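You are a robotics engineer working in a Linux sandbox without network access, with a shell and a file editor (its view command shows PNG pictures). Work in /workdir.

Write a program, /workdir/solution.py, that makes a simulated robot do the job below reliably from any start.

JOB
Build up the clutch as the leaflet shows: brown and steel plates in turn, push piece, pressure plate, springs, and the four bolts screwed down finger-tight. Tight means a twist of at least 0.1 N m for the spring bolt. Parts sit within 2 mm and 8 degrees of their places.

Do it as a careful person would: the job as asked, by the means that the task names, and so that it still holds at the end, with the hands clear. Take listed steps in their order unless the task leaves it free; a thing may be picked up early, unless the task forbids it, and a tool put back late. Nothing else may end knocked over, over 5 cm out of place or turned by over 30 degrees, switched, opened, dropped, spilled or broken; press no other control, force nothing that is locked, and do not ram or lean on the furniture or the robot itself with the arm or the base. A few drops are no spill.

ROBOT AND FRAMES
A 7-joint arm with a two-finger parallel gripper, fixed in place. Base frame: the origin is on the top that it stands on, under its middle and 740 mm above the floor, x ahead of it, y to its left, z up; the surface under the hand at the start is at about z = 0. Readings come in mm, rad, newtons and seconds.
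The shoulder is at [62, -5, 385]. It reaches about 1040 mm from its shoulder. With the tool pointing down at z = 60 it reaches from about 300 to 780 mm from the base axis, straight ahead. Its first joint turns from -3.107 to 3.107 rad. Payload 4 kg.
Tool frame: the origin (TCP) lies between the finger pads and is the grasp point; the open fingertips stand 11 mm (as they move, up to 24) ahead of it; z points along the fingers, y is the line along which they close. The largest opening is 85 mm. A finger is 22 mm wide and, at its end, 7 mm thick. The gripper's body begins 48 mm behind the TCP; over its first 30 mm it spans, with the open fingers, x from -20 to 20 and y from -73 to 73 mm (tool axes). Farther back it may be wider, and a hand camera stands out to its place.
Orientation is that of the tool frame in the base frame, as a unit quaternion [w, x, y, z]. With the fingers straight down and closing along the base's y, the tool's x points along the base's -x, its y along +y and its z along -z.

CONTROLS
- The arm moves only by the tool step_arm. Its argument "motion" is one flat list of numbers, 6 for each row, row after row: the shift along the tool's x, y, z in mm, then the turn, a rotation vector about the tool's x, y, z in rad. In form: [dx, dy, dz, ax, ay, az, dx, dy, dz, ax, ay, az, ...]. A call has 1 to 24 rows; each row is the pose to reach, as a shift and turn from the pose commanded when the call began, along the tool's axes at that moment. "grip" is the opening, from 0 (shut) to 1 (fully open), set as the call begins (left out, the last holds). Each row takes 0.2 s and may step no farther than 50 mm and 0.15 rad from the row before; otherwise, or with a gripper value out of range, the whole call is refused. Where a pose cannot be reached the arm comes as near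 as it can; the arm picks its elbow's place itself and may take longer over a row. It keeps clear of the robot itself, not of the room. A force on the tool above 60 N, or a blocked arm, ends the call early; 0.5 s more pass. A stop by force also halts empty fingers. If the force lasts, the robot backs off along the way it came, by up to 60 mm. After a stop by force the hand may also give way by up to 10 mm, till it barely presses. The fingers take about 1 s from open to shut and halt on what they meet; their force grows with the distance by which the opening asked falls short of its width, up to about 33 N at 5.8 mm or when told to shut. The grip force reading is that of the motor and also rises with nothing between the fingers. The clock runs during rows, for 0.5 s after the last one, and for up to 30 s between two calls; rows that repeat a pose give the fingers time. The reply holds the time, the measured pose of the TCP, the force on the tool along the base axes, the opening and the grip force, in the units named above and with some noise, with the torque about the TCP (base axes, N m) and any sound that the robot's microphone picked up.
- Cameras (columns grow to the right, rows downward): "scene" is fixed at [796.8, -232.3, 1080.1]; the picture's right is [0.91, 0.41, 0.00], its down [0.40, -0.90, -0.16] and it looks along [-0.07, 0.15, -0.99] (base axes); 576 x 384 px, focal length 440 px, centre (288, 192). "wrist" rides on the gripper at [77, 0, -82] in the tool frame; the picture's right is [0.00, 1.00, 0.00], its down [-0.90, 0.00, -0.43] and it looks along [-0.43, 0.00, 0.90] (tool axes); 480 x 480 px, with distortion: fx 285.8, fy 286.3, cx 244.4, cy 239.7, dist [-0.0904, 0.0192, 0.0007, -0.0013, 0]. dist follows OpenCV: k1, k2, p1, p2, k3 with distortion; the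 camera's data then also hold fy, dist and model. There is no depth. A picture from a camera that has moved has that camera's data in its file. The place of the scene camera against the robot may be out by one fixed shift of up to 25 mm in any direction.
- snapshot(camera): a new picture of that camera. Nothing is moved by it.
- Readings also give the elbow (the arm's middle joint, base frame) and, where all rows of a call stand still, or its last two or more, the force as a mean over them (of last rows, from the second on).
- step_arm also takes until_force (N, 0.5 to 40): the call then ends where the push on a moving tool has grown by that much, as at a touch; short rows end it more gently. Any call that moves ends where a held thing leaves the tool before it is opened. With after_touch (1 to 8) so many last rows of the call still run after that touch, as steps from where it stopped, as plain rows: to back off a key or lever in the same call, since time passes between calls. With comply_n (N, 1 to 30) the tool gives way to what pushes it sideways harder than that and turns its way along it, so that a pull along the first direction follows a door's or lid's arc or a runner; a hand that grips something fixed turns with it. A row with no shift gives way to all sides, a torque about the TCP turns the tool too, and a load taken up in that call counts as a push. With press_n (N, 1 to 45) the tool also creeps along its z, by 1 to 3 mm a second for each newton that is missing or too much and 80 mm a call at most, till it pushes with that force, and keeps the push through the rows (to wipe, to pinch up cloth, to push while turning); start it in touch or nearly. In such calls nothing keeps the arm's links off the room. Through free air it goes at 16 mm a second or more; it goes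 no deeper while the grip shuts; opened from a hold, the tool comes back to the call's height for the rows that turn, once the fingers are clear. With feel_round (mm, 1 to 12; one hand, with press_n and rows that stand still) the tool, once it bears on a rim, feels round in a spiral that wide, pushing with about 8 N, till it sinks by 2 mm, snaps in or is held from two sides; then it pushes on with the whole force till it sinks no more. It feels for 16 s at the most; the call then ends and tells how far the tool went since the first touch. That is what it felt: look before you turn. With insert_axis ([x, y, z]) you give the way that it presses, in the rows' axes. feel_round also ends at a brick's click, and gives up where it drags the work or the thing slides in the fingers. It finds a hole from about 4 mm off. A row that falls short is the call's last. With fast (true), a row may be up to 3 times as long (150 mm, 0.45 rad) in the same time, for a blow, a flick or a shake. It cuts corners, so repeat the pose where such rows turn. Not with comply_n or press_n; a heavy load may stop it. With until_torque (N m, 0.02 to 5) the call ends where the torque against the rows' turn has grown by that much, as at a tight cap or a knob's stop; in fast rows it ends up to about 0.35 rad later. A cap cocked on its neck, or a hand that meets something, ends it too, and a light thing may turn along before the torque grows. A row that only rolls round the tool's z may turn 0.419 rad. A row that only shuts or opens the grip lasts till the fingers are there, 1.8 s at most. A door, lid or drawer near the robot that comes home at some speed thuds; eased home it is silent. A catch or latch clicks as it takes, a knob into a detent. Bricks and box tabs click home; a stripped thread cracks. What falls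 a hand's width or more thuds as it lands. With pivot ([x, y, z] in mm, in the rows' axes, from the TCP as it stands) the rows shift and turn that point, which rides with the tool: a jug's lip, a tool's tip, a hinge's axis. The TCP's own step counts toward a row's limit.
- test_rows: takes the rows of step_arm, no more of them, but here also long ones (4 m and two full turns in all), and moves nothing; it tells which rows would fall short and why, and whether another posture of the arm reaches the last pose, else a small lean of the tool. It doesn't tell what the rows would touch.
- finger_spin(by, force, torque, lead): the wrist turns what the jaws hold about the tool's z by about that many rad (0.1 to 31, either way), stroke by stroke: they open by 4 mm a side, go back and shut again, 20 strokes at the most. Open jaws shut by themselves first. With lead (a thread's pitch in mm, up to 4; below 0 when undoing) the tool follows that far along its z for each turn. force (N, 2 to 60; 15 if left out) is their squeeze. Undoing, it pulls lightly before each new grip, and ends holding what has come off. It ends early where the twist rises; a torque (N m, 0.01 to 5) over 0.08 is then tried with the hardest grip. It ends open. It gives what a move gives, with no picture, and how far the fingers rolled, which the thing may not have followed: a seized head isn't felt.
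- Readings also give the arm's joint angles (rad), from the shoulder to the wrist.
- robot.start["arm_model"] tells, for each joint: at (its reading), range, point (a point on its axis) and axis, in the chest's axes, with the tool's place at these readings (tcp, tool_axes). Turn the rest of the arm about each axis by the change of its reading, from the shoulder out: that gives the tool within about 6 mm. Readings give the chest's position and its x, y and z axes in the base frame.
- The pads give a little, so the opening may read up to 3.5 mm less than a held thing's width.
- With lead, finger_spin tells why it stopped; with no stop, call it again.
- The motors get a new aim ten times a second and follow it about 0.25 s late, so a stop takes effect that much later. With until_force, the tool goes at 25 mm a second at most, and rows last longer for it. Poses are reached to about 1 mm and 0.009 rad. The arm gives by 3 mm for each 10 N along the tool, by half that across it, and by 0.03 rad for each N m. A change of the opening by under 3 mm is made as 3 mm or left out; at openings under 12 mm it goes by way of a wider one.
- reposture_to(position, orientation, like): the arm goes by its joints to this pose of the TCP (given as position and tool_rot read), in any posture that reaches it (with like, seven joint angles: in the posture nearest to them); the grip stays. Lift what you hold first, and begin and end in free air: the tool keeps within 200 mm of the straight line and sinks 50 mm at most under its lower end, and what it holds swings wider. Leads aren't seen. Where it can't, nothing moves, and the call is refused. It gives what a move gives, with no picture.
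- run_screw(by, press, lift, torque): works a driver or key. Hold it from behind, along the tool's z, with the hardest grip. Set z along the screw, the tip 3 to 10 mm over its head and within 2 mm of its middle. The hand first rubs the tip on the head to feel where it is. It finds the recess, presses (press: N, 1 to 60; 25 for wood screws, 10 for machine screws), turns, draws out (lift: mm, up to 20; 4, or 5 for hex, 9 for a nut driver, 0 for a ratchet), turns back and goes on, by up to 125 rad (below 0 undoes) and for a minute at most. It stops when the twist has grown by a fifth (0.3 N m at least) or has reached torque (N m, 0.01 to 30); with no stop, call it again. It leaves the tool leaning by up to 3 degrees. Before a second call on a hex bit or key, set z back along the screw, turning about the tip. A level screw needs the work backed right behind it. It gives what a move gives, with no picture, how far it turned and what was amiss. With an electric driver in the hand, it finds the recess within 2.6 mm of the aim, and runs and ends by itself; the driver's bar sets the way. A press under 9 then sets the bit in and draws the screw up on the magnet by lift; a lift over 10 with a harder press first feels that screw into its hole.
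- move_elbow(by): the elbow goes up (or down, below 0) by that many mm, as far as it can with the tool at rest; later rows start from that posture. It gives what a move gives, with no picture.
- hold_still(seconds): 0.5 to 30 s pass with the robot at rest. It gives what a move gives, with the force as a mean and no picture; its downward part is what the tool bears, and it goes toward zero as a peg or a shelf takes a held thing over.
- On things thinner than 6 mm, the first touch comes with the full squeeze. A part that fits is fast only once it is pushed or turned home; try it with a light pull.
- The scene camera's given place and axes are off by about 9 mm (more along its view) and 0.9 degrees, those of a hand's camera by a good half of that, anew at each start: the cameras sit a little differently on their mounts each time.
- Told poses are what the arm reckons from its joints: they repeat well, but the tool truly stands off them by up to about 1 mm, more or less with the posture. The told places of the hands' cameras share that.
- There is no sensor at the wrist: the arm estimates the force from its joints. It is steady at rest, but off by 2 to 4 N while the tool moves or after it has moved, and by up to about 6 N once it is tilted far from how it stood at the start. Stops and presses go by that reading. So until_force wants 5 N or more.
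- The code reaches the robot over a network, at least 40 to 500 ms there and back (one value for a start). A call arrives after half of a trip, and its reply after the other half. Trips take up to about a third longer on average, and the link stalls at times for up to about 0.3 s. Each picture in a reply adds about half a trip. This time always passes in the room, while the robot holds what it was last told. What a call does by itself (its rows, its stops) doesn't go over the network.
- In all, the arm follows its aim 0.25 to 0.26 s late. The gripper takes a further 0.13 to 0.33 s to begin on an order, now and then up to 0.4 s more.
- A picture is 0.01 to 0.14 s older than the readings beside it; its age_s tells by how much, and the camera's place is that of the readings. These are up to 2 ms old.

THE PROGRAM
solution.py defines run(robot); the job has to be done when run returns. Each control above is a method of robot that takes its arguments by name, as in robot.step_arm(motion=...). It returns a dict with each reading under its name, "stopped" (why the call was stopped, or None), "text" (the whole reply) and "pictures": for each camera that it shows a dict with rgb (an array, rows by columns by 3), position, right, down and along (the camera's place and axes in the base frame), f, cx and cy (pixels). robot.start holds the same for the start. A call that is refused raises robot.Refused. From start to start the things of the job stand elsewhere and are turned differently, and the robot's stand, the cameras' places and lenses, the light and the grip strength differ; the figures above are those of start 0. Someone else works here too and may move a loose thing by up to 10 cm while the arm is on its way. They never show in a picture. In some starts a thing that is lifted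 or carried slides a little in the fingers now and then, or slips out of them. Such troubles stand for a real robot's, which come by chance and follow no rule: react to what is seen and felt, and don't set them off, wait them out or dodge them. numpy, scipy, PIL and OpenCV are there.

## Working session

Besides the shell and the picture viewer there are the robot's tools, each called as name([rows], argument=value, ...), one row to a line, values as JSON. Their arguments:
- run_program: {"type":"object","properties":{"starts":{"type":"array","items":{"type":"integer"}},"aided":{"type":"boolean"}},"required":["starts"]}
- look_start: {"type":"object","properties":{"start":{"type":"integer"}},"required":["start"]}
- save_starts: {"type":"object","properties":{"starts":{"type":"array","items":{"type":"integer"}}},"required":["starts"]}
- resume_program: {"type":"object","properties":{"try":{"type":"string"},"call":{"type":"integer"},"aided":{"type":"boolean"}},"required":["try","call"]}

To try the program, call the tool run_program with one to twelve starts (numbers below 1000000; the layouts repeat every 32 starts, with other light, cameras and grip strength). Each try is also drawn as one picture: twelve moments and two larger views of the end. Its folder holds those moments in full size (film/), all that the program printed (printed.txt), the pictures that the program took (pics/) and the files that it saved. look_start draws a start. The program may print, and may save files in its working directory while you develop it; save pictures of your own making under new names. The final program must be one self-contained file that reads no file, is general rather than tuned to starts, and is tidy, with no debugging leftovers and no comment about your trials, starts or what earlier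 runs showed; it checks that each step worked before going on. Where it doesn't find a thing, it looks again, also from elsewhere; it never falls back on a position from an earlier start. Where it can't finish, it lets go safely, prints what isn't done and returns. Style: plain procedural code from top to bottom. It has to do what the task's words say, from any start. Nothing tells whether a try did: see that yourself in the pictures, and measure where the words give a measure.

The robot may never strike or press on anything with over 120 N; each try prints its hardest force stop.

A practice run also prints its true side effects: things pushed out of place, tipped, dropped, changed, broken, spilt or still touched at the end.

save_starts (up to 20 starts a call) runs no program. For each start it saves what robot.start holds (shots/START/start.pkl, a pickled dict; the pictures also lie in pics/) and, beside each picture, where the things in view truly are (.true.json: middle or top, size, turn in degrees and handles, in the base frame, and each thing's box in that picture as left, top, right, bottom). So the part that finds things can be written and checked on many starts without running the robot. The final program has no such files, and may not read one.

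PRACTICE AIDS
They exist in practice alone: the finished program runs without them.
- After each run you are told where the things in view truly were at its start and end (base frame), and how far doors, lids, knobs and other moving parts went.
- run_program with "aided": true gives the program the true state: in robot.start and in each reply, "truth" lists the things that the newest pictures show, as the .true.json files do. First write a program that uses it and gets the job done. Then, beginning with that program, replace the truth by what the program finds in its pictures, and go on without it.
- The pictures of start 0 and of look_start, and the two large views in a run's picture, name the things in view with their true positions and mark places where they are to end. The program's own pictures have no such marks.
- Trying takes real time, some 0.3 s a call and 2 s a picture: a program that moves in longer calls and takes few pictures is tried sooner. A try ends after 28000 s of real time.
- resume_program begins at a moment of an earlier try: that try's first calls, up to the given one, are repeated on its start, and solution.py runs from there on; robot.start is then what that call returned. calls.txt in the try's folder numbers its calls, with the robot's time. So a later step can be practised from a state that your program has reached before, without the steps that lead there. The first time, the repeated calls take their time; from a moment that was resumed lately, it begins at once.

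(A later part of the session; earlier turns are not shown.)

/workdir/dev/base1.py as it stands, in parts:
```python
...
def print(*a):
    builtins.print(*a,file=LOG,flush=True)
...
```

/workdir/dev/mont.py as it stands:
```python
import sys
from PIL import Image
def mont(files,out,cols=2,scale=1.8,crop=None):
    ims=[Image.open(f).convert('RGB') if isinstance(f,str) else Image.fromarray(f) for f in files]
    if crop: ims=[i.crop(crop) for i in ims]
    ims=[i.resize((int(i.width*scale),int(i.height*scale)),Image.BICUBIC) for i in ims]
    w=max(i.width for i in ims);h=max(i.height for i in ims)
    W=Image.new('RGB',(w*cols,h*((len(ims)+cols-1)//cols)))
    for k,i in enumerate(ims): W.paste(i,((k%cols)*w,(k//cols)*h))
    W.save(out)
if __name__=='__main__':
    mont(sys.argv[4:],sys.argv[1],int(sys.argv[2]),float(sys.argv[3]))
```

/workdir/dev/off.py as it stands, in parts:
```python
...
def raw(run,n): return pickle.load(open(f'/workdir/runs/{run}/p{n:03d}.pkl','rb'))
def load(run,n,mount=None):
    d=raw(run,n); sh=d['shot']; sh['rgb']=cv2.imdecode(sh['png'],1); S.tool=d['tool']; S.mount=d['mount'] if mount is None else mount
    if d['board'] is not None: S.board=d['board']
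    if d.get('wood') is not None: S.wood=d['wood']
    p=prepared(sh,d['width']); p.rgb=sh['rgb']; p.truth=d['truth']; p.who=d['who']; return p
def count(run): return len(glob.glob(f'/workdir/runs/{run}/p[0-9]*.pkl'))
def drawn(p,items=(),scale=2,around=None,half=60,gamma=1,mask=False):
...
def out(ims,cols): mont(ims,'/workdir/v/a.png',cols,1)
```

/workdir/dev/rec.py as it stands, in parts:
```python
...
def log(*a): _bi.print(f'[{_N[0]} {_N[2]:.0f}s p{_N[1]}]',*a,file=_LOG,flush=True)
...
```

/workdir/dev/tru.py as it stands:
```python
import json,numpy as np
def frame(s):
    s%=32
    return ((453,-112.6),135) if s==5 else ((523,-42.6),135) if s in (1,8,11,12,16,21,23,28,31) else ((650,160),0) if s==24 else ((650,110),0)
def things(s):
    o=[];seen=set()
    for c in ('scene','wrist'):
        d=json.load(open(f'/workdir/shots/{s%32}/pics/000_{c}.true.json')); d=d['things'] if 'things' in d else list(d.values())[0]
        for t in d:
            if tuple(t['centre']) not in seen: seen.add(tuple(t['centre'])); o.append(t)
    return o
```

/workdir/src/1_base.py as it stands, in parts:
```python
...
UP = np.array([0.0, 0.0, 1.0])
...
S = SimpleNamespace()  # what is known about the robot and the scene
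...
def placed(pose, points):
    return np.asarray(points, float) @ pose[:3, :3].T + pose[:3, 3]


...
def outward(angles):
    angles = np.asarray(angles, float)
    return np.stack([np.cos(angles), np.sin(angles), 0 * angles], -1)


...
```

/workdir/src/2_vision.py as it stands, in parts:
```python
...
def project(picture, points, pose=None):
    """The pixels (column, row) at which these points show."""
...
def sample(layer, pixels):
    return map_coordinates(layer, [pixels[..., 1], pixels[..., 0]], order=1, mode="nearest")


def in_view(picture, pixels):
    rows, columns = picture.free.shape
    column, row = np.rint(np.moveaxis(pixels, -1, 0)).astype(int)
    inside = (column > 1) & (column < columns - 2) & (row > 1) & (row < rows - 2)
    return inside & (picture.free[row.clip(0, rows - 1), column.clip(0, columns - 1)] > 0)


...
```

View /workdir/v/a.png

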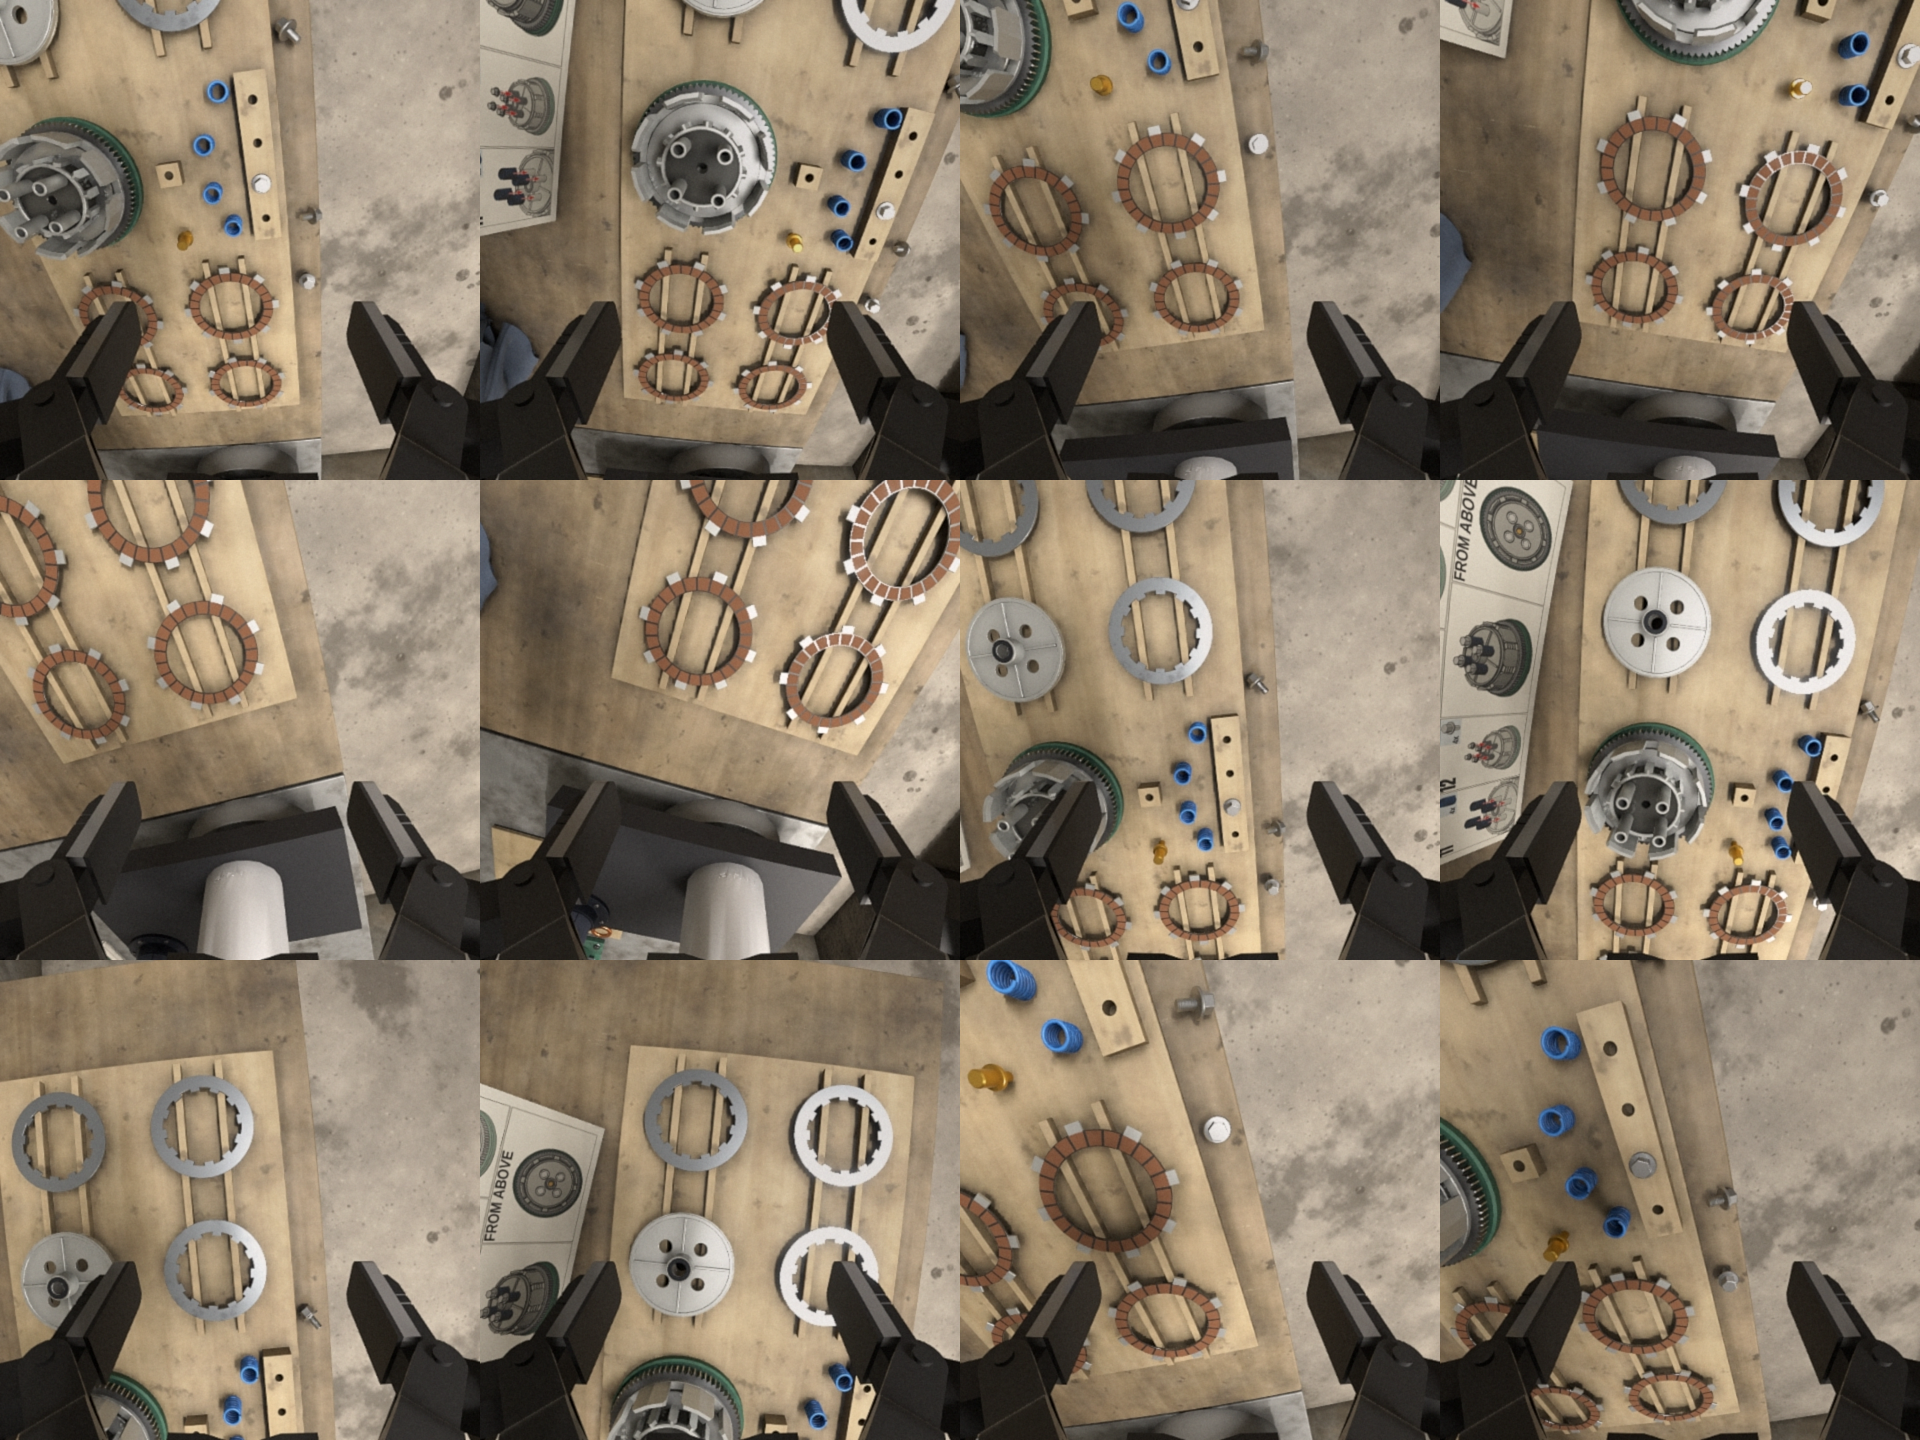

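run_program(starts=[5,7,8,9,15,22,25,27,28,30], aided=true)

```text
start 5: the program ran to its end; ended at 170 s after 99 calls; force stops 0; side effects: none; picture: runs/015_start5/film.png
truly, at the start (base frame, mm): friction plate middle [685.0, -135.0, 24.0], turned 135.0 degrees; steel clutch plate middle [430.0, 119.0, 23.0], turned 142.0 degrees; friction plate middle [791.0, -242.0, 24.0], turned 149.0 degrees; steel clutch plate middle [324.0, 225.0, 23.0], turned 156.0 degrees; friction plate middle [574.0, -246.0, 24.0], turned 163.0 degrees; steel clutch plate middle [214.0, 115.0, 23.0], turned 170.0 degrees; friction plate middle [680.0, -352.0, 24.0], turned 177.0 degrees; brass push piece middle [530.0, -35.0, 31.0], turned 135.0 degrees; pressure plate middle [320.0, 9.0, 34.0], turned 135.0 degrees; clutch spring middle [613.0, -58.0, 25.0], turned 135.0 degrees; clutch spring middle [564.0, 7.0, 25.0], turned 9.0 degrees; clutch spring middle [530.0, 39.0, 25.0], turned 43.0 degrees; clutch spring middle [357.0, -67.0, 25.0], turned -51.0 degrees; spring bolt middle [646.0, 33.0, 13.0], turned 100.0 degrees; spring bolt middle [592.0, 96.0, 13.0], turned 89.0 degrees; spring bolt middle [537.0, 154.0, 13.0], turned -134.0 degrees
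truly, at the end (base frame, mm): friction plate middle [685.0, -135.0, 24.0], turned 135.0 degrees; steel clutch plate middle [430.0, 119.0, 23.0], turned 142.0 degrees; friction plate middle [791.0, -242.0, 24.0], turned 149.0 degrees; steel clutch plate middle [324.0, 225.0, 23.0], turned 156.0 degrees; friction plate middle [574.0, -246.0, 24.0], turned 163.0 degrees; steel clutch plate middle [214.0, 115.0, 23.0], turned 170.0 degrees; friction plate middle [680.0, -352.0, 24.0], turned 177.0 degrees; brass push piece middle [530.0, -35.0, 31.0], turned 135.0 degrees; pressure plate middle [320.0, 9.0, 34.0], turned 135.0 degrees; clutch spring middle [613.0, -58.0, 25.0], turned 135.0 degrees; clutch spring middle [564.0, 7.0, 25.0], turned 9.0 degrees; clutch spring middle [530.0, 39.0, 25.0], turned 43.0 degrees; clutch spring middle [357.0, -67.0, 25.0], turned -51.0 degrees; spring bolt middle [646.0, 33.0, 13.0], turned 100.0 degrees; spring bolt middle [592.0, 96.0, 13.0], turned 89.0 degrees; spring bolt middle [537.0, 154.0, 13.0], turned -134.0 degrees

start 7: the program ran to its end; ended at 150 s after 103 calls; force stops 0; side effects: none; picture: runs/015_start7/film.png
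truly, at the start (base frame, mm): friction plate middle [470.0, -38.0, 24.0], turned 0.0 degrees; steel clutch plate middle [830.0, -38.0, 23.0], turned 7.0 degrees; friction plate middle [320.0, -38.0, 24.0], turned 14.0 degrees; steel clutch plate middle [980.0, -38.0, 23.0], turned 21.0 degrees; friction plate middle [470.0, 118.0, 24.0], turned 28.0 degrees; steel clutch plate middle [980.0, 118.0, 23.0], turned 35.0 degrees; friction plate middle [320.0, 118.0, 24.0], turned 42.0 degrees; brass push piece middle [650.0, 0.0, 31.0], turned 0.0 degrees; pressure plate middle [830.0, 118.0, 34.0], turned 0.0 degrees; clutch spring middle [642.0, -60.0, 25.0], turned -77.0 degrees; clutch spring middle [743.0, 2.0, 25.0], turned 164.0 degrees; clutch spring middle [693.0, -64.0, 25.0], turned 66.0 degrees; clutch spring middle [749.0, 115.0, 25.0], turned 82.0 degrees; spring bolt middle [719.0, -134.0, 11.0], turned 144.0 degrees; spring bolt middle [556.0, -138.0, 13.0], turned -126.0 degrees; spring bolt middle [653.0, -134.0, 13.0], turned -167.0 degrees
truly, at the end (base frame, mm): friction plate middle [470.0, -38.0, 24.0], turned 0.0 degrees; steel clutch plate middle [830.0, -38.0, 23.0], turned 7.0 degrees; friction plate middle [320.0, -38.0, 24.0], turned 14.0 degrees; steel clutch plate middle [980.0, -38.0, 23.0], turned 21.0 degrees; friction plate middle [470.0, 118.0, 24.0], turned 28.0 degrees; steel clutch plate middle [980.0, 118.0, 23.0], turned 35.0 degrees; friction plate middle [320.0, 118.0, 24.0], turned 42.0 degrees; brass push piece middle [650.0, 0.0, 31.0], turned 0.0 degrees; pressure plate middle [830.0, 118.0, 34.0], turned 0.0 degrees; clutch spring middle [642.0, -60.0, 25.0], turned -77.0 degrees; clutch spring middle [743.0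, 2.0, 25.0], turned 164.0 degrees; clutch spring middle [693.0, -64.0, 25.0], turned 66.0 degrees; clutch spring middle [749.0, 115.0, 25.0], turned 82.0 degrees; spring bolt middle [719.0, -134.0, 11.0], turned 144.0 degrees; spring bolt middle [556.0, -138.0, 13.0], turned -126.0 degrees; spring bolt middle [653.0, -134.0, 13.0], turned -167.0 degrees

start 8: the program ran to its end; ended at 138 s after 98 calls; force stops 0; side effects: none; picture: runs/015_start8/film.png
truly, at the start (base frame, mm): friction plate middle [755.0, -65.0, 24.0], turned 135.0 degrees; steel clutch plate middle [501.0, 190.0, 23.0], turned 142.0 degrees; friction plate middle [861.0, -171.0, 24.0], turned 149.0 degrees; steel clutch plate middle [394.0, 296.0, 23.0], turned 156.0 degrees; friction plate middle [645.0, -175.0, 24.0], turned 163.0 degrees; steel clutch plate middle [284.0, 185.0, 23.0], turned 170.0 degrees; friction plate middle [751.0, -281.0, 24.0], turned 177.0 degrees; brass push piece middle [601.0, 36.0, 31.0], turned 135.0 degrees; pressure plate middle [390.0, 79.0, 34.0], turned 135.0 degrees; clutch spring middle [684.0, 12.0, 25.0], turned 135.0 degrees; clutch spring middle [648.0, 48.0, 25.0], turned -175.0 degrees; clutch spring middle [613.0, 83.0, 25.0], turned -125.0 degrees; clutch spring middle [578.0, 118.0, 25.0], turned -75.0 degrees; spring bolt middle [852.0, -19.0, 13.0], turned 0.0 degrees; spring bolt middle [699.0, 125.0, 13.0], turned -50.0 degrees; spring bolt middle [589.0, 229.0, 13.0], turned 156.0 degrees
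truly, at the end (base frame, mm): friction plate middle [755.0, -65.0, 24.0], turned 135.0 degrees; steel clutch plate middle [501.0, 190.0, 23.0], turned 142.0 degrees; friction plate middle [861.0, -171.0, 24.0], turned 149.0 degrees; steel clutch plate middle [394.0, 296.0, 23.0], turned 156.0 degrees; friction plate middle [645.0, -175.0, 24.0], turned 163.0 degrees; steel clutch plate middle [284.0, 185.0, 23.0], turned 170.0 degrees; friction plate middle [751.0, -281.0, 24.0], turned 177.0 degrees; brass push piece middle [601.0, 36.0, 31.0], turned 135.0 degrees; pressure plate middle [390.0, 79.0, 34.0], turned 135.0 degrees; clutch spring middle [684.0, 12.0, 25.0], turned 135.0 degrees; clutch spring middle [648.0, 48.0, 25.0], turned -175.0 degrees; clutch spring middle [613.0, 83.0, 25.0], turned -125.0 degrees; clutch spring middle [578.0, 118.0, 25.0], turned -75.0 degrees; spring bolt middle [852.0, -19.0, 13.0], turned 0.0 degrees; spring bolt middle [699.0, 125.0, 13.0], turned -50.0 degrees; spring bolt middle [589.0, 229.0, 13.0], turned 156.0 degrees

start 9: the program ran to its end; ended at 163 s after 104 calls; force stops 0; side effects: none; picture: runs/015_start9/film.png
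truly, at the start (base frame, mm): friction plate middle [470.0, -38.0, 24.0], turned 0.0 degrees; steel clutch plate middle [830.0, -38.0, 23.0], turned 7.0 degrees; friction plate middle [320.0, -38.0, 24.0], turned 14.0 degrees; steel clutch plate middle [980.0, -38.0, 23.0], turned 21.0 degrees; friction plate middle [470.0, 118.0, 24.0], turned 28.0 degrees; steel clutch plate middle [980.0, 118.0, 23.0], turned 35.0 degrees; friction plate middle [320.0, 118.0, 24.0], turned 42.0 degrees; brass push piece middle [667.0, 3.0, 30.0], turned 12.0 degrees; pressure plate middle [830.0, 118.0, 34.0], turned 0.0 degrees; clutch spring middle [575.0, -42.0, 25.0], turned 0.0 degrees; clutch spring middle [625.0, -42.0, 25.0], turned 50.0 degrees; clutch spring middle [675.0, -42.0, 25.0], turned 100.0 degrees; clutch spring middle [745.0, -42.0, 25.0], turned -98.0 degrees; spring bolt middle [481.0, -134.0, 13.0], turned -78.0 degrees; spring bolt middle [630.0, -95.0, 27.0], turned 0.0 degrees; spring bolt middle [705.0, -137.0, 13.0], turned 147.0 degrees
truly, at the end (base frame, mm): friction plate middle [470.0, -38.0, 24.0], turned 0.0 degrees; steel clutch plate middle [830.0, -38.0, 23.0], turned 7.0 degrees; friction plate middle [320.0, -38.0, 24.0], turned 14.0 degrees; steel clutch plate middle [980.0, -38.0, 23.0], turned 21.0 degrees; friction plate middle [470.0, 118.0, 24.0], turned 28.0 degrees; steel clutch plate middle [980.0, 118.0, 23.0], turned 35.0 degrees; friction plate middle [320.0, 118.0, 24.0], turned 42.0 degrees; brass push piece middle [667.0, 3.0, 30.0], turned 12.0 degrees; pressure plate middle [830.0, 118.0, 34.0], turned 0.0 degrees; clutch spring middle [575.0, -42.0, 25.0], turned 0.0 degrees; clutch spring middle [625.0, -42.0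, 25.0], turned 50.0 degrees; clutch spring middle [675.0, -42.0, 25.0], turned 100.0 degrees; clutch spring middle [745.0, -42.0, 25.0], turned -98.0 degrees; spring bolt middle [481.0, -134.0, 13.0], turned -78.0 degrees; spring bolt middle [630.0, -95.0, 27.0], turned 0.0 degrees; spring bolt middle [705.0, -137.0, 13.0], turned 147.0 degrees

start 15: the program ran to its end; ended at 165 s after 99 calls; force stops 0; side effects: none; picture: runs/015_start15/film.png
truly, at the start (base frame, mm): friction plate middle [470.0, -38.0, 24.0], turned 0.0 degrees; steel clutch plate middle [830.0, -38.0, 23.0], turned 7.0 degrees; friction plate middle [320.0, -38.0, 24.0], turned 14.0 degrees; steel clutch plate middle [980.0, -38.0, 23.0], turned 21.0 degrees; friction plate middle [470.0, 118.0, 24.0], turned 28.0 degrees; steel clutch plate middle [980.0, 118.0, 23.0], turned 35.0 degrees; friction plate middle [320.0, 118.0, 24.0], turned 42.0 degrees; brass push piece middle [594.0, 8.0, 30.0], turned 16.0 degrees; pressure plate middle [830.0, 118.0, 34.0], turned 0.0 degrees; clutch spring middle [575.0, -42.0, 25.0], turned 0.0 degrees; clutch spring middle [625.0, -42.0, 25.0], turned 50.0 degrees; clutch spring middle [675.0, -42.0, 25.0], turned 100.0 degrees; clutch spring middle [741.0, -57.0, 25.0], turned 105.0 degrees; spring bolt middle [650.0, -135.0, 13.0], turned 58.0 degrees; spring bolt middle [444.0, -137.0, 13.0], turned 145.0 degrees; spring bolt middle [565.0, -151.0, 11.0], turned -142.0 degrees
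truly, at the end (base frame, mm): friction plate middle [470.0, -38.0, 24.0], turned 0.0 degrees; steel clutch plate middle [830.0, -38.0, 23.0], turned 7.0 degrees; friction plate middle [320.0, -38.0, 24.0], turned 14.0 degrees; steel clutch plate middle [980.0, -38.0, 23.0], turned 21.0 degrees; friction plate middle [470.0, 118.0, 24.0], turned 28.0 degrees; steel clutch plate middle [980.0, 118.0, 23.0], turned 35.0 degrees; friction plate middle [320.0, 118.0, 24.0], turned 42.0 degrees; brass push piece middle [594.0, 8.0, 30.0], turned 16.0 degrees; pressure plate middle [830.0, 118.0, 34.0], turned 0.0 degrees; clutch spring middle [575.0, -42.0, 25.0], turned 0.0 degrees; clutch spring middle [625.0, -42.0, 25.0], turned 50.0 degrees; clutch spring middle [675.0, -42.0, 25.0], turned 100.0 degrees; clutch spring middle [741.0, -57.0, 25.0], turned 105.0 degrees; spring bolt middle [650.0, -135.0, 13.0], turned 58.0 degrees; spring bolt middle [444.0, -137.0, 13.0], turned 145.0 degrees; spring bolt middle [565.0, -151.0, 11.0], turned -142.0 degrees

start 22: the program ran to its end; ended at 143 s after 101 calls; force stops 0; side effects: none; picture: runs/015_start22/film.png
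truly, at the start (base frame, mm): friction plate middle [470.0, -38.0, 24.0], turned 0.0 degrees; steel clutch plate middle [830.0, -38.0, 23.0], turned 7.0 degrees; friction plate middle [320.0, -38.0, 24.0], turned 14.0 degrees; steel clutch plate middle [980.0, -38.0, 23.0], turned 21.0 degrees; friction plate middle [470.0, 118.0, 24.0], turned 28.0 degrees; steel clutch plate middle [980.0, 118.0, 23.0], turned 35.0 degrees; friction plate middle [320.0, 118.0, 24.0], turned 42.0 degrees; brass push piece middle [650.0, 0.0, 31.0], turned 0.0 degrees; pressure plate middle [830.0, 118.0, 34.0], turned 0.0 degrees; clutch spring middle [558.0, -65.0, 25.0], turned 144.0 degrees; clutch spring middle [724.0, -20.0, 25.0], turned 127.0 degrees; clutch spring middle [610.0, -44.0, 25.0], turned -20.0 degrees; clutch spring middle [751.0, 65.0, 25.0], turned 118.0 degrees; spring bolt middle [593.0, -139.0, 13.0], turned -136.0 degrees; spring bolt middle [441.0, -140.0, 13.0], turned 134.0 degrees; spring bolt middle [666.0, -152.0, 11.0], turned -133.0 degrees
truly, at the end (base frame, mm): friction plate middle [470.0, -38.0, 24.0], turned 0.0 degrees; steel clutch plate middle [830.0, -38.0, 23.0], turned 7.0 degrees; friction plate middle [320.0, -38.0, 24.0], turned 14.0 degrees; steel clutch plate middle [980.0, -38.0, 23.0], turned 21.0 degrees; friction plate middle [470.0, 118.0, 24.0], turned 28.0 degrees; steel clutch plate middle [980.0, 118.0, 23.0], turned 35.0 degrees; friction plate middle [320.0, 118.0, 24.0], turned 42.0 degrees; brass push piece middle [650.0, 0.0, 31.0], turned 0.0 degrees; pressure plate middle [830.0, 118.0, 34.0], turned 0.0 degrees; clutch spring middle [558.0, -65.0, 25.0], turned 144.0 degrees; clutch spring middle [724.0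, -20.0, 25.0], turned 127.0 degrees; clutch spring middle [610.0, -44.0, 25.0], turned -20.0 degrees; clutch spring middle [751.0, 65.0, 25.0], turned 118.0 degrees; spring bolt middle [593.0, -139.0, 13.0], turned -136.0 degrees; spring bolt middle [441.0, -140.0, 13.0], turned 134.0 degrees; spring bolt middle [666.0, -152.0, 11.0], turned -133.0 degrees

start 25: the program ran to its end; ended at 167 s after 97 calls; force stops 0; side effects: none; picture: runs/015_start25/film.png
truly, at the start (base frame, mm): friction plate middle [470.0, -38.0, 24.0], turned 0.0 degrees; steel clutch plate middle [830.0, -38.0, 23.0], turned 7.0 degrees; friction plate middle [320.0, -38.0, 24.0], turned 14.0 degrees; steel clutch plate middle [980.0, -38.0, 23.0], turned 21.0 degrees; friction plate middle [470.0, 118.0, 24.0], turned 28.0 degrees; steel clutch plate middle [980.0, 118.0, 23.0], turned 35.0 degrees; friction plate middle [320.0, 118.0, 24.0], turned 42.0 degrees; brass push piece middle [600.0, -3.0, 30.0], turned 141.0 degrees; pressure plate middle [830.0, 118.0, 34.0], turned 0.0 degrees; clutch spring middle [555.0, -31.0, 25.0], turned 86.0 degrees; clutch spring middle [732.0, 4.0, 25.0], turned -91.0 degrees; clutch spring middle [675.0, -42.0, 25.0], turned 100.0 degrees; clutch spring middle [725.0, -42.0, 25.0], turned 150.0 degrees; spring bolt middle [459.0, -132.0, 13.0], turned 26.0 degrees; spring bolt middle [631.0, -114.0, 26.0], turned -107.0 degrees; spring bolt middle [554.0, -133.0, 13.0], turned -144.0 degrees
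truly, at the end (base frame, mm): friction plate middle [470.0, -38.0, 24.0], turned 0.0 degrees; steel clutch plate middle [830.0, -38.0, 23.0], turned 7.0 degrees; friction plate middle [320.0, -38.0, 24.0], turned 14.0 degrees; steel clutch plate middle [980.0, -38.0, 23.0], turned 21.0 degrees; friction plate middle [470.0, 118.0, 24.0], turned 28.0 degrees; steel clutch plate middle [980.0, 118.0, 23.0], turned 35.0 degrees; friction plate middle [320.0, 118.0, 24.0], turned 42.0 degrees; brass push piece middle [600.0, -3.0, 30.0], turned 141.0 degrees; pressure plate middle [830.0, 118.0, 34.0], turned 0.0 degrees; clutch spring middle [555.0, -31.0, 25.0], turned 86.0 degrees; clutch spring middle [732.0, 4.0, 25.0], turned -91.0 degrees; clutch spring middle [675.0, -42.0, 25.0], turned 100.0 degrees; clutch spring middle [725.0, -42.0, 25.0], turned 150.0 degrees; spring bolt middle [459.0, -132.0, 13.0], turned 26.0 degrees; spring bolt middle [631.0, -114.0, 26.0], turned -107.0 degrees; spring bolt middle [554.0, -133.0, 13.0], turned -144.0 degrees

start 27: the program ran to its end; ended at 151 s after 100 calls; force stops 0; side effects: none; picture: runs/015_start27/film.png
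truly, at the start (base frame, mm): friction plate middle [470.0, -38.0, 24.0], turned 0.0 degrees; steel clutch plate middle [830.0, -38.0, 23.0], turned 7.0 degrees; friction plate middle [320.0, -38.0, 24.0], turned 14.0 degrees; steel clutch plate middle [980.0, -38.0, 23.0], turned 21.0 degrees; friction plate middle [470.0, 118.0, 24.0], turned 28.0 degrees; steel clutch plate middle [980.0, 118.0, 23.0], turned 35.0 degrees; friction plate middle [320.0, 118.0, 24.0], turned 42.0 degrees; brass push piece middle [667.0, 14.0, 30.0], turned 88.0 degrees; pressure plate middle [830.0, 118.0, 34.0], turned 0.0 degrees; clutch spring middle [709.0, 3.0, 25.0], turned 46.0 degrees; clutch spring middle [625.0, -42.0, 25.0], turned 50.0 degrees; clutch spring middle [749.0, 61.0, 25.0], turned 102.0 degrees; clutch spring middle [725.0, -42.0, 25.0], turned 150.0 degrees; spring bolt middle [628.0, -138.0, 13.0], turned 44.0 degrees; spring bolt middle [630.0, -95.0, 27.0], turned 0.0 degrees; spring bolt middle [753.0, -126.0, 13.0], turned 20.0 degrees
truly, at the end (base frame, mm): friction plate middle [470.0, -38.0, 24.0], turned 0.0 degrees; steel clutch plate middle [830.0, -38.0, 23.0], turned 7.0 degrees; friction plate middle [320.0, -38.0, 24.0], turned 14.0 degrees; steel clutch plate middle [980.0, -38.0, 23.0], turned 21.0 degrees; friction plate middle [470.0, 118.0, 24.0], turned 28.0 degrees; steel clutch plate middle [980.0, 118.0, 23.0], turned 35.0 degrees; friction plate middle [320.0, 118.0, 24.0], turned 42.0 degrees; brass push piece middle [668.0, 14.0, 30.0], turned 88.0 degrees; pressure plate middle [830.0, 118.0, 34.0], turned 0.0 degrees; clutch spring middle [709.0, 3.0, 25.0], turned 46.0 degrees; clutch spring middle [625.0, -42.0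, 25.0], turned 50.0 degrees; clutch spring middle [749.0, 61.0, 25.0], turned 102.0 degrees; clutch spring middle [725.0, -42.0, 25.0], turned 150.0 degrees; spring bolt middle [628.0, -138.0, 13.0], turned 44.0 degrees; spring bolt middle [630.0, -95.0, 27.0], turned 0.0 degrees; spring bolt middle [753.0, -126.0, 13.0], turned 20.0 degrees

start 28: the program ran to its end; ended at 129 s after 99 calls; force stops 0; side effects: none; picture: runs/015_start28/film.png
truly, at the start (base frame, mm): friction plate middle [755.0, -65.0, 24.0], turned 135.0 degrees; steel clutch plate middle [501.0, 190.0, 23.0], turned 142.0 degrees; friction plate middle [861.0, -171.0, 24.0], turned 149.0 degrees; steel clutch plate middle [394.0, 296.0, 23.0], turned 156.0 degrees; friction plate middle [645.0, -175.0, 24.0], turned 163.0 degrees; steel clutch plate middle [284.0, 185.0, 23.0], turned 170.0 degrees; friction plate middle [751.0, -281.0, 24.0], turned 177.0 degrees; brass push piece middle [601.0, 36.0, 31.0], turned 135.0 degrees; pressure plate middle [390.0, 79.0, 34.0], turned 135.0 degrees; clutch spring middle [684.0, 12.0, 25.0], turned 135.0 degrees; clutch spring middle [552.0, 84.0, 25.0], turned -151.0 degrees; clutch spring middle [613.0, 83.0, 25.0], turned -125.0 degrees; clutch spring middle [670.0, 50.0, 25.0], turned -139.0 degrees; spring bolt middle [711.0, 60.0, 27.0], turned 135.0 degrees; spring bolt middle [617.0, 179.0, 25.0], turned 25.0 degrees; spring bolt middle [666.0, 147.0, 13.0], turned -27.0 degrees
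truly, at the end (base frame, mm): friction plate middle [755.0, -65.0, 24.0], turned 135.0 degrees; steel clutch plate middle [501.0, 190.0, 23.0], turned 142.0 degrees; friction plate middle [861.0, -171.0, 24.0], turned 149.0 degrees; steel clutch plate middle [394.0, 296.0, 23.0], turned 156.0 degrees; friction plate middle [645.0, -175.0, 24.0], turned 163.0 degrees; steel clutch plate middle [284.0, 185.0, 23.0], turned 170.0 degrees; friction plate middle [751.0, -281.0, 24.0], turned 177.0 degrees; brass push piece middle [601.0, 36.0, 31.0], turned 135.0 degrees; pressure plate middle [390.0, 79.0, 34.0], turned 135.0 degrees; clutch spring middle [684.0, 12.0, 25.0], turned 135.0 degrees; clutch spring middle [552.0, 84.0, 25.0], turned -151.0 degrees; clutch spring middle [613.0, 83.0, 25.0], turned -125.0 degrees; clutch spring middle [670.0, 50.0, 25.0], turned -139.0 degrees; spring bolt middle [711.0, 60.0, 27.0], turned 135.0 degrees; spring bolt middle [617.0, 179.0, 25.0], turned 25.0 degrees; spring bolt middle [666.0, 147.0, 13.0], turned -27.0 degrees

start 30: the program ran to its end; ended at 152 s after 101 calls; force stops 0; side effects: none; picture: runs/015_start30/film.png
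truly, at the start (base frame, mm): friction plate middle [470.0, -38.0, 24.0], turned 0.0 degrees; steel clutch plate middle [830.0, -38.0, 23.0], turned 7.0 degrees; friction plate middle [320.0, -38.0, 24.0], turned 14.0 degrees; steel clutch plate middle [980.0, -38.0, 23.0], turned 21.0 degrees; friction plate middle [470.0, 118.0, 24.0], turned 28.0 degrees; steel clutch plate middle [980.0, 118.0, 23.0], turned 35.0 degrees; friction plate middle [320.0, 118.0, 24.0], turned 42.0 degrees; brass push piece middle [680.0, -2.0, 30.0], turned 50.0 degrees; pressure plate middle [830.0, 118.0, 34.0], turned 0.0 degrees; clutch spring middle [575.0, -42.0, 25.0], turned 0.0 degrees; clutch spring middle [717.0, 6.0, 25.0], turned 7.0 degrees; clutch spring middle [675.0, -42.0, 25.0], turned 100.0 degrees; clutch spring middle [725.0, -42.0, 25.0], turned 150.0 degrees; spring bolt middle [561.0, -111.0, 26.0], turned 44.0 degrees; spring bolt middle [726.0, -130.0, 13.0], turned 175.0 degrees; spring bolt middle [605.0, -138.0, 13.0], turned -33.0 degrees
truly, at the end (base frame, mm): friction plate middle [470.0, -38.0, 24.0], turned 0.0 degrees; steel clutch plate middle [830.0, -38.0, 23.0], turned 7.0 degrees; friction plate middle [320.0, -38.0, 24.0], turned 14.0 degrees; steel clutch plate middle [980.0, -38.0, 23.0], turned 21.0 degrees; friction plate middle [470.0, 118.0, 24.0], turned 28.0 degrees; steel clutch plate middle [980.0, 118.0, 23.0], turned 35.0 degrees; friction plate middle [320.0, 118.0, 24.0], turned 42.0 degrees; brass push piece middle [680.0, -2.0, 30.0], turned 50.0 degrees; pressure plate middle [830.0, 118.0, 34.0], turned 0.0 degrees; clutch spring middle [575.0, -42.0, 25.0], turned 0.0 degrees; clutch spring middle [717.0, 6.0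, 25.0], turned 7.0 degrees; clutch spring middle [675.0, -42.0, 25.0], turned 100.0 degrees; clutch spring middle [725.0, -42.0, 25.0], turned 150.0 degrees; spring bolt middle [561.0, -111.0, 26.0], turned 44.0 degrees; spring bolt middle [726.0, -130.0, 13.0], turned 175.0 degrees; spring bolt middle [605.0, -138.0, 13.0], turned -33.0 degrees
```

```bash
cd /workdir; grep -h -E "cal |STOP|Error|REFUSED|seen [01]" runs/015_start*/log.txt; cat > /tmp/t.py <<'E'
exec(open('/workdir/dev/off.py').read())
import re
def closeups(run,name):
    o=[]
    for l in open(f'/workdir/runs/{run}/log.txt'):
        m=re.match(r'\[\d+ \d+s p(\d+)\] seen (\d) (.*) \[(.*)\] (\S+) (\S+)',l)
        if m and name in m[3] and m[2]=='2': o.append(((int(m[1])-2,int(m[1])-1),np.array(eval(m[4])),float(m[5]),float(m[6])))
    return o
RUNS=sorted(r for r in os.listdir('/workdir/runs') if r[:3] in('014','015') and r!='014_start5')
if __name__=='__main__':
  ims=[]
  for run in RUNS:
    for ns,c,yaw,tilt in closeups(run,'bolt'):
        for n in ns: ims.append(drawn(load(run,n),scale=1.8,around=c,half=44))
  out(ims,12); print(len(ims))
E
python3 /tmp/t.py; sed -n '2,9p' /tmp/t.py >> dev/off.py
```

```text
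[28 68s p11] cal [650.13 109.1   -0.26] -0.12388475571593598 mount [-2.5   0.48  1.89] [-1.79 -6.59  2.82] 9
[28 60s p11] cal [650.15 109.14  -0.16] -0.04227353139727324 mount [-4.21 -0.68 -2.76] [-8.17  3.6   5.02] 9
[28 70s p11] cal [650.51 109.59  -0.26] -0.01692157312406512 mount [-7.61  2.08 -4.48] [-5.12 -3.52 -3.  ] 9
[28 63s p11] cal [650.07 110.57   0.04] 0.17641576673927117 mount [-3.52 -1.51  2.07] [-5.45  1.73  0.03] 9
[28 60s p11] cal [523.44 -42.08  -0.46] 134.97963378304115 mount [-0.84 -0.77 -8.64] [7.2  2.17 3.37] 9
[28 63s p11] cal [650.04 110.35  -0.26] 0.15000203061186837 mount [-2.88  2.71  3.14] [-4.74  7.32  2.85] 9
[28 71s p11] cal [ 452.22 -113.65   -0.26] 134.9977139849856 mount [ 2.16  0.73 -6.55] [2.67 2.1  2.49] 9
[29 63s p11] cal [650.2  109.53   0.04] -0.06472318792905378 mount [-4.75 -1.65  0.84] [-3.28 -0.21 -1.56] 9
[28 62s p11] cal [523.65 -42.41  -0.36] 135.03377159857476 mount [-3.12 -3.54 -1.47] [ 3.35 10.41  0.34] 9
[28 66s p11] cal [650.03 109.62  -0.46] 0.05900948578670895 mount [ 1.18 -3.57 -5.68] [ 4.83  9.04 12.1 ] 9
74
```

View /workdir/v/a.png

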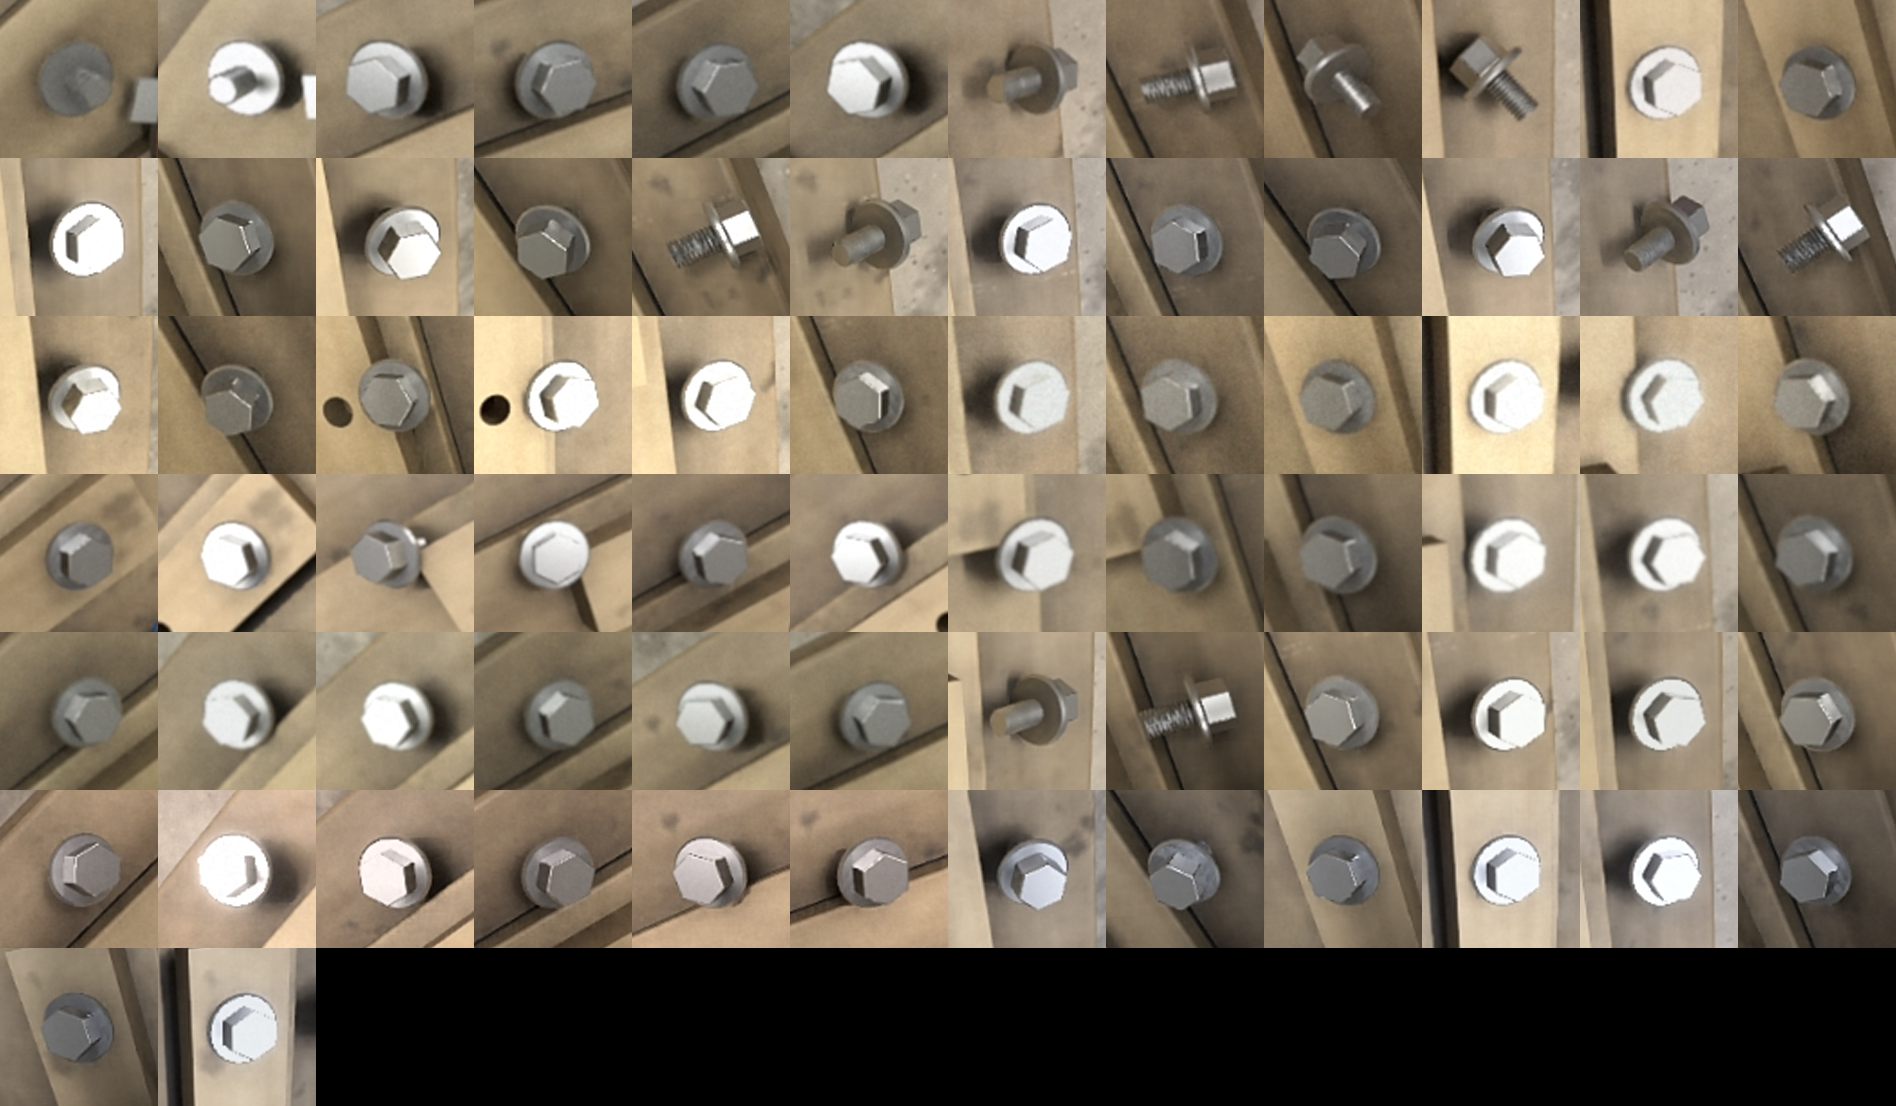

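```bash
cd /workdir; cat >> dev/off.py <<'E'
def truth_of(run):
    T={}
    for n in range(count(run)):
        for t in raw(run,n)['truth'] or []: T[tuple(t['centre'])]=t
    return list(T.values())
def overview_of(run): return [load(run,n) for n in range(count(run)) if 'overview' in raw(run,n)['who']]
E
cat > /tmp/t.py <<'E'
exec(open('/workdir/dev/off.py').read())
np.set_printoptions(precision=2,suppress=True,linewidth=220)
for run in RUNS:
    P=overview_of(run); T=truth_of(run)
    def vals(pts):
        o=[]
        for p in P:
            u=project(p,pts); k=in_view(p,u)&(np.hypot(*(p.pose[:3,3]-pts)[:,:2].T)<0.7*(p.pose[2,3]-pts[:,2]))
            o.append(np.c_[sample(p.redness,u),sample(p.blueness,u),sample(p.light,u)][k])
        return o
    bp=placed(S.board,np.array([(x,y,12) for x in range(-390,391,10) for y in (-75,-70,-65,75) if abs(x)>120]))
    per=np.array([np.median(v,0) for v in vals(bp) if len(v)>10])
    W=np.median(np.vstack(vals(bp)),0)
    s=f'{run[9:]:3s} W{W[:2]} sd{per.std(0)[:2]}'
    def q(v): v=np.vstack(v)-W; a=np.percentile(v[:,:2],(15,85),axis=0); return f'r{a[0,0]:+.2f}{a[1,0]:+.2f} b{a[0,1]:+.2f}{a[1,1]:+.2f}'
    s+=' tab '+q(vals(placed(S.board,np.array([(x,-258,0) for x in range(-400,400,5)]))))
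    for name,r,dz in (('friction',47,1),('steel',47,1),('clutch spring',0,0),('push',0,0),('spring bolt',2,5)):
        pts=np.vstack([np.array(t['centre'])+r*outward(np.arange(0,6.28,.2))+dz*UP for t in T if name in t['name']])
        s+=f' {name[-6:]} '+q(vals(pts))
    print(s)
print(T[0])
E
python3 /tmp/t.py
```

```text
16  W[ 0.11 -0.34] sd[0.01 0.02] tab r-0.02-0.00 b+0.03+0.08 iction r+0.16+0.24 b-0.31-0.14 steel r-0.15-0.11 b+0.35+0.39 spring r-0.59-0.04 b+0.16+1.23 push r-0.11+0.24 b-0.99+0.28 g bolt r-0.11-0.11 b+0.31+0.34
2   W[ 0.13 -0.36] sd[0.01 0.02] tab r-0.02-0.00 b+0.04+0.07 iction r+0.16+0.24 b-0.32-0.15 steel r-0.14-0.12 b+0.33+0.37 spring r-0.61-0.03 b+0.14+1.18 push r+0.13+0.27 b-1.24-0.57 g bolt r-0.11-0.08 b+0.22+0.32
15  W[ 0.12 -0.36] sd[0.01 0.02] tab r-0.02-0.00 b+0.04+0.07 iction r+0.16+0.24 b-0.31-0.15 steel r-0.14-0.12 b+0.36+0.38 spring r-0.63-0.02 b+0.12+1.25 push r+0.16+0.26 b-1.11-0.80 g bolt r-0.12-0.08 b+0.23+0.36
22  W[ 0.11 -0.29] sd[0.01 0.02] tab r-0.02-0.01 b+0.04+0.08 iction r+0.16+0.24 b-0.32-0.15 steel r-0.14-0.11 b+0.29+0.37 spring r-0.64-0.03 b+0.13+1.37 push r+0.18+0.27 b-1.14-0.81 g bolt r-0.12-0.08 b+0.21+0.32
25  W[ 0.13 -0.39] sd[0.01 0.02] tab r-0.02-0.00 b+0.04+0.08 iction r+0.16+0.24 b-0.31-0.16 steel r-0.14-0.13 b+0.36+0.39 spring r-0.64-0.01 b+0.08+1.36 push r+0.15+0.24 b-1.08-0.77 g bolt r-0.13-0.12 b+0.35+0.39
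27  W[ 0.12 -0.36] sd[0.01 0.03] tab r-0.01+0.01 b+0.03+0.07 iction r+0.16+0.24 b-0.32-0.17 steel r-0.13-0.12 b+0.35+0.36 spring r-0.65-0.03 b+0.18+1.28 push r-0.09+0.26 b-1.12+0.23 g bolt r-0.13-0.10 b+0.30+0.36
28  W[ 0.13 -0.36] sd[0.01 0.03] tab r-0.02-0.01 b+0.04+0.07 iction r+0.17+0.25 b-0.31-0.17 steel r-0.15-0.14 b+0.37+0.39 spring r-0.66-0.06 b+0.25+1.34 push r-0.10+0.26 b-1.19+0.23 g bolt r-0.13-0.10 b+0.30+0.36
30  W[ 0.12 -0.33] sd[0.01 0.02] tab r-0.02-0.00 b+0.04+0.08 iction r+0.16+0.24 b-0.31-0.15 steel r-0.14-0.12 b+0.32+0.38 spring r-0.69-0.03 b+0.15+1.34 push r+0.04+0.25 b-1.09-0.15 g bolt r-0.12-0.10 b+0.29+0.32
5   W[ 0.11 -0.36] sd[0.01 0.02] tab r-0.02-0.01 b+0.05+0.09 iction r+0.18+0.24 b-0.31-0.18 steel r-0.15-0.13 b+0.37+0.39 spring r-0.60-0.06 b+0.23+1.35 push r-0.09+0.26 b-1.21+0.28 g bolt r-0.12-0.11 b+0.33+0.37
7   W[ 0.12 -0.34] sd[0.01 0.02] tab r-0.02-0.01 b+0.04+0.08 iction r+0.15+0.24 b-0.31-0.14 steel r-0.14-0.13 b+0.34+0.37 spring r-0.60-0.03 b+0.12+1.20 push r+0.17+0.28 b-1.22-0.81 g bolt r-0.13-0.08 b+0.22+0.34
8   W[ 0.16 -0.38] sd[0.01 0.02] tab r-0.02-0.00 b+0.04+0.09 iction r+0.16+0.25 b-0.32-0.16 steel r-0.15-0.13 b+0.36+0.38 spring r-0.56-0.01 b+0.08+1.41 push r-0.11+0.27 b-1.19+0.29 g bolt r-0.12-0.11 b+0.31+0.32
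9   W[ 0.09 -0.24] sd[0.01 0.02] tab r-0.02-0.00 b+0.04+0.07 iction r+0.15+0.24 b-0.31-0.13 steel r-0.14-0.11 b+0.27+0.37 spring r-0.60-0.02 b+0.13+1.32 push r+0.06+0.26 b-1.01-0.32 g bolt r-0.11-0.09 b+0.24+0.28
{'name': 'friction plate', 'centre': [470.0, -38.0, 24.0], 'size': [123.0, 123.0, 3.0], 'yaw': 0.0, 'tilt': 0, 'foot_top_z': [22.0, 25.0]}
```

```bash
cd /workdir; cat > /tmp/t.py <<'E'
exec(open('/workdir/dev/off.py').read())
ims=[]
for run in ('015_start7','015_start27'):
    for name,h in (('pressure',90),('steel',90),('push',45),('clutch spring',45)):
        ns,c,yaw,tilt=closeups(run,name)[0]
        for n in ns: ims.append(drawn(load(run,n),scale=200/h,around=c,half=h))
out(ims,4)
E
python3 /tmp/t.py
```

```text
(no output)
```

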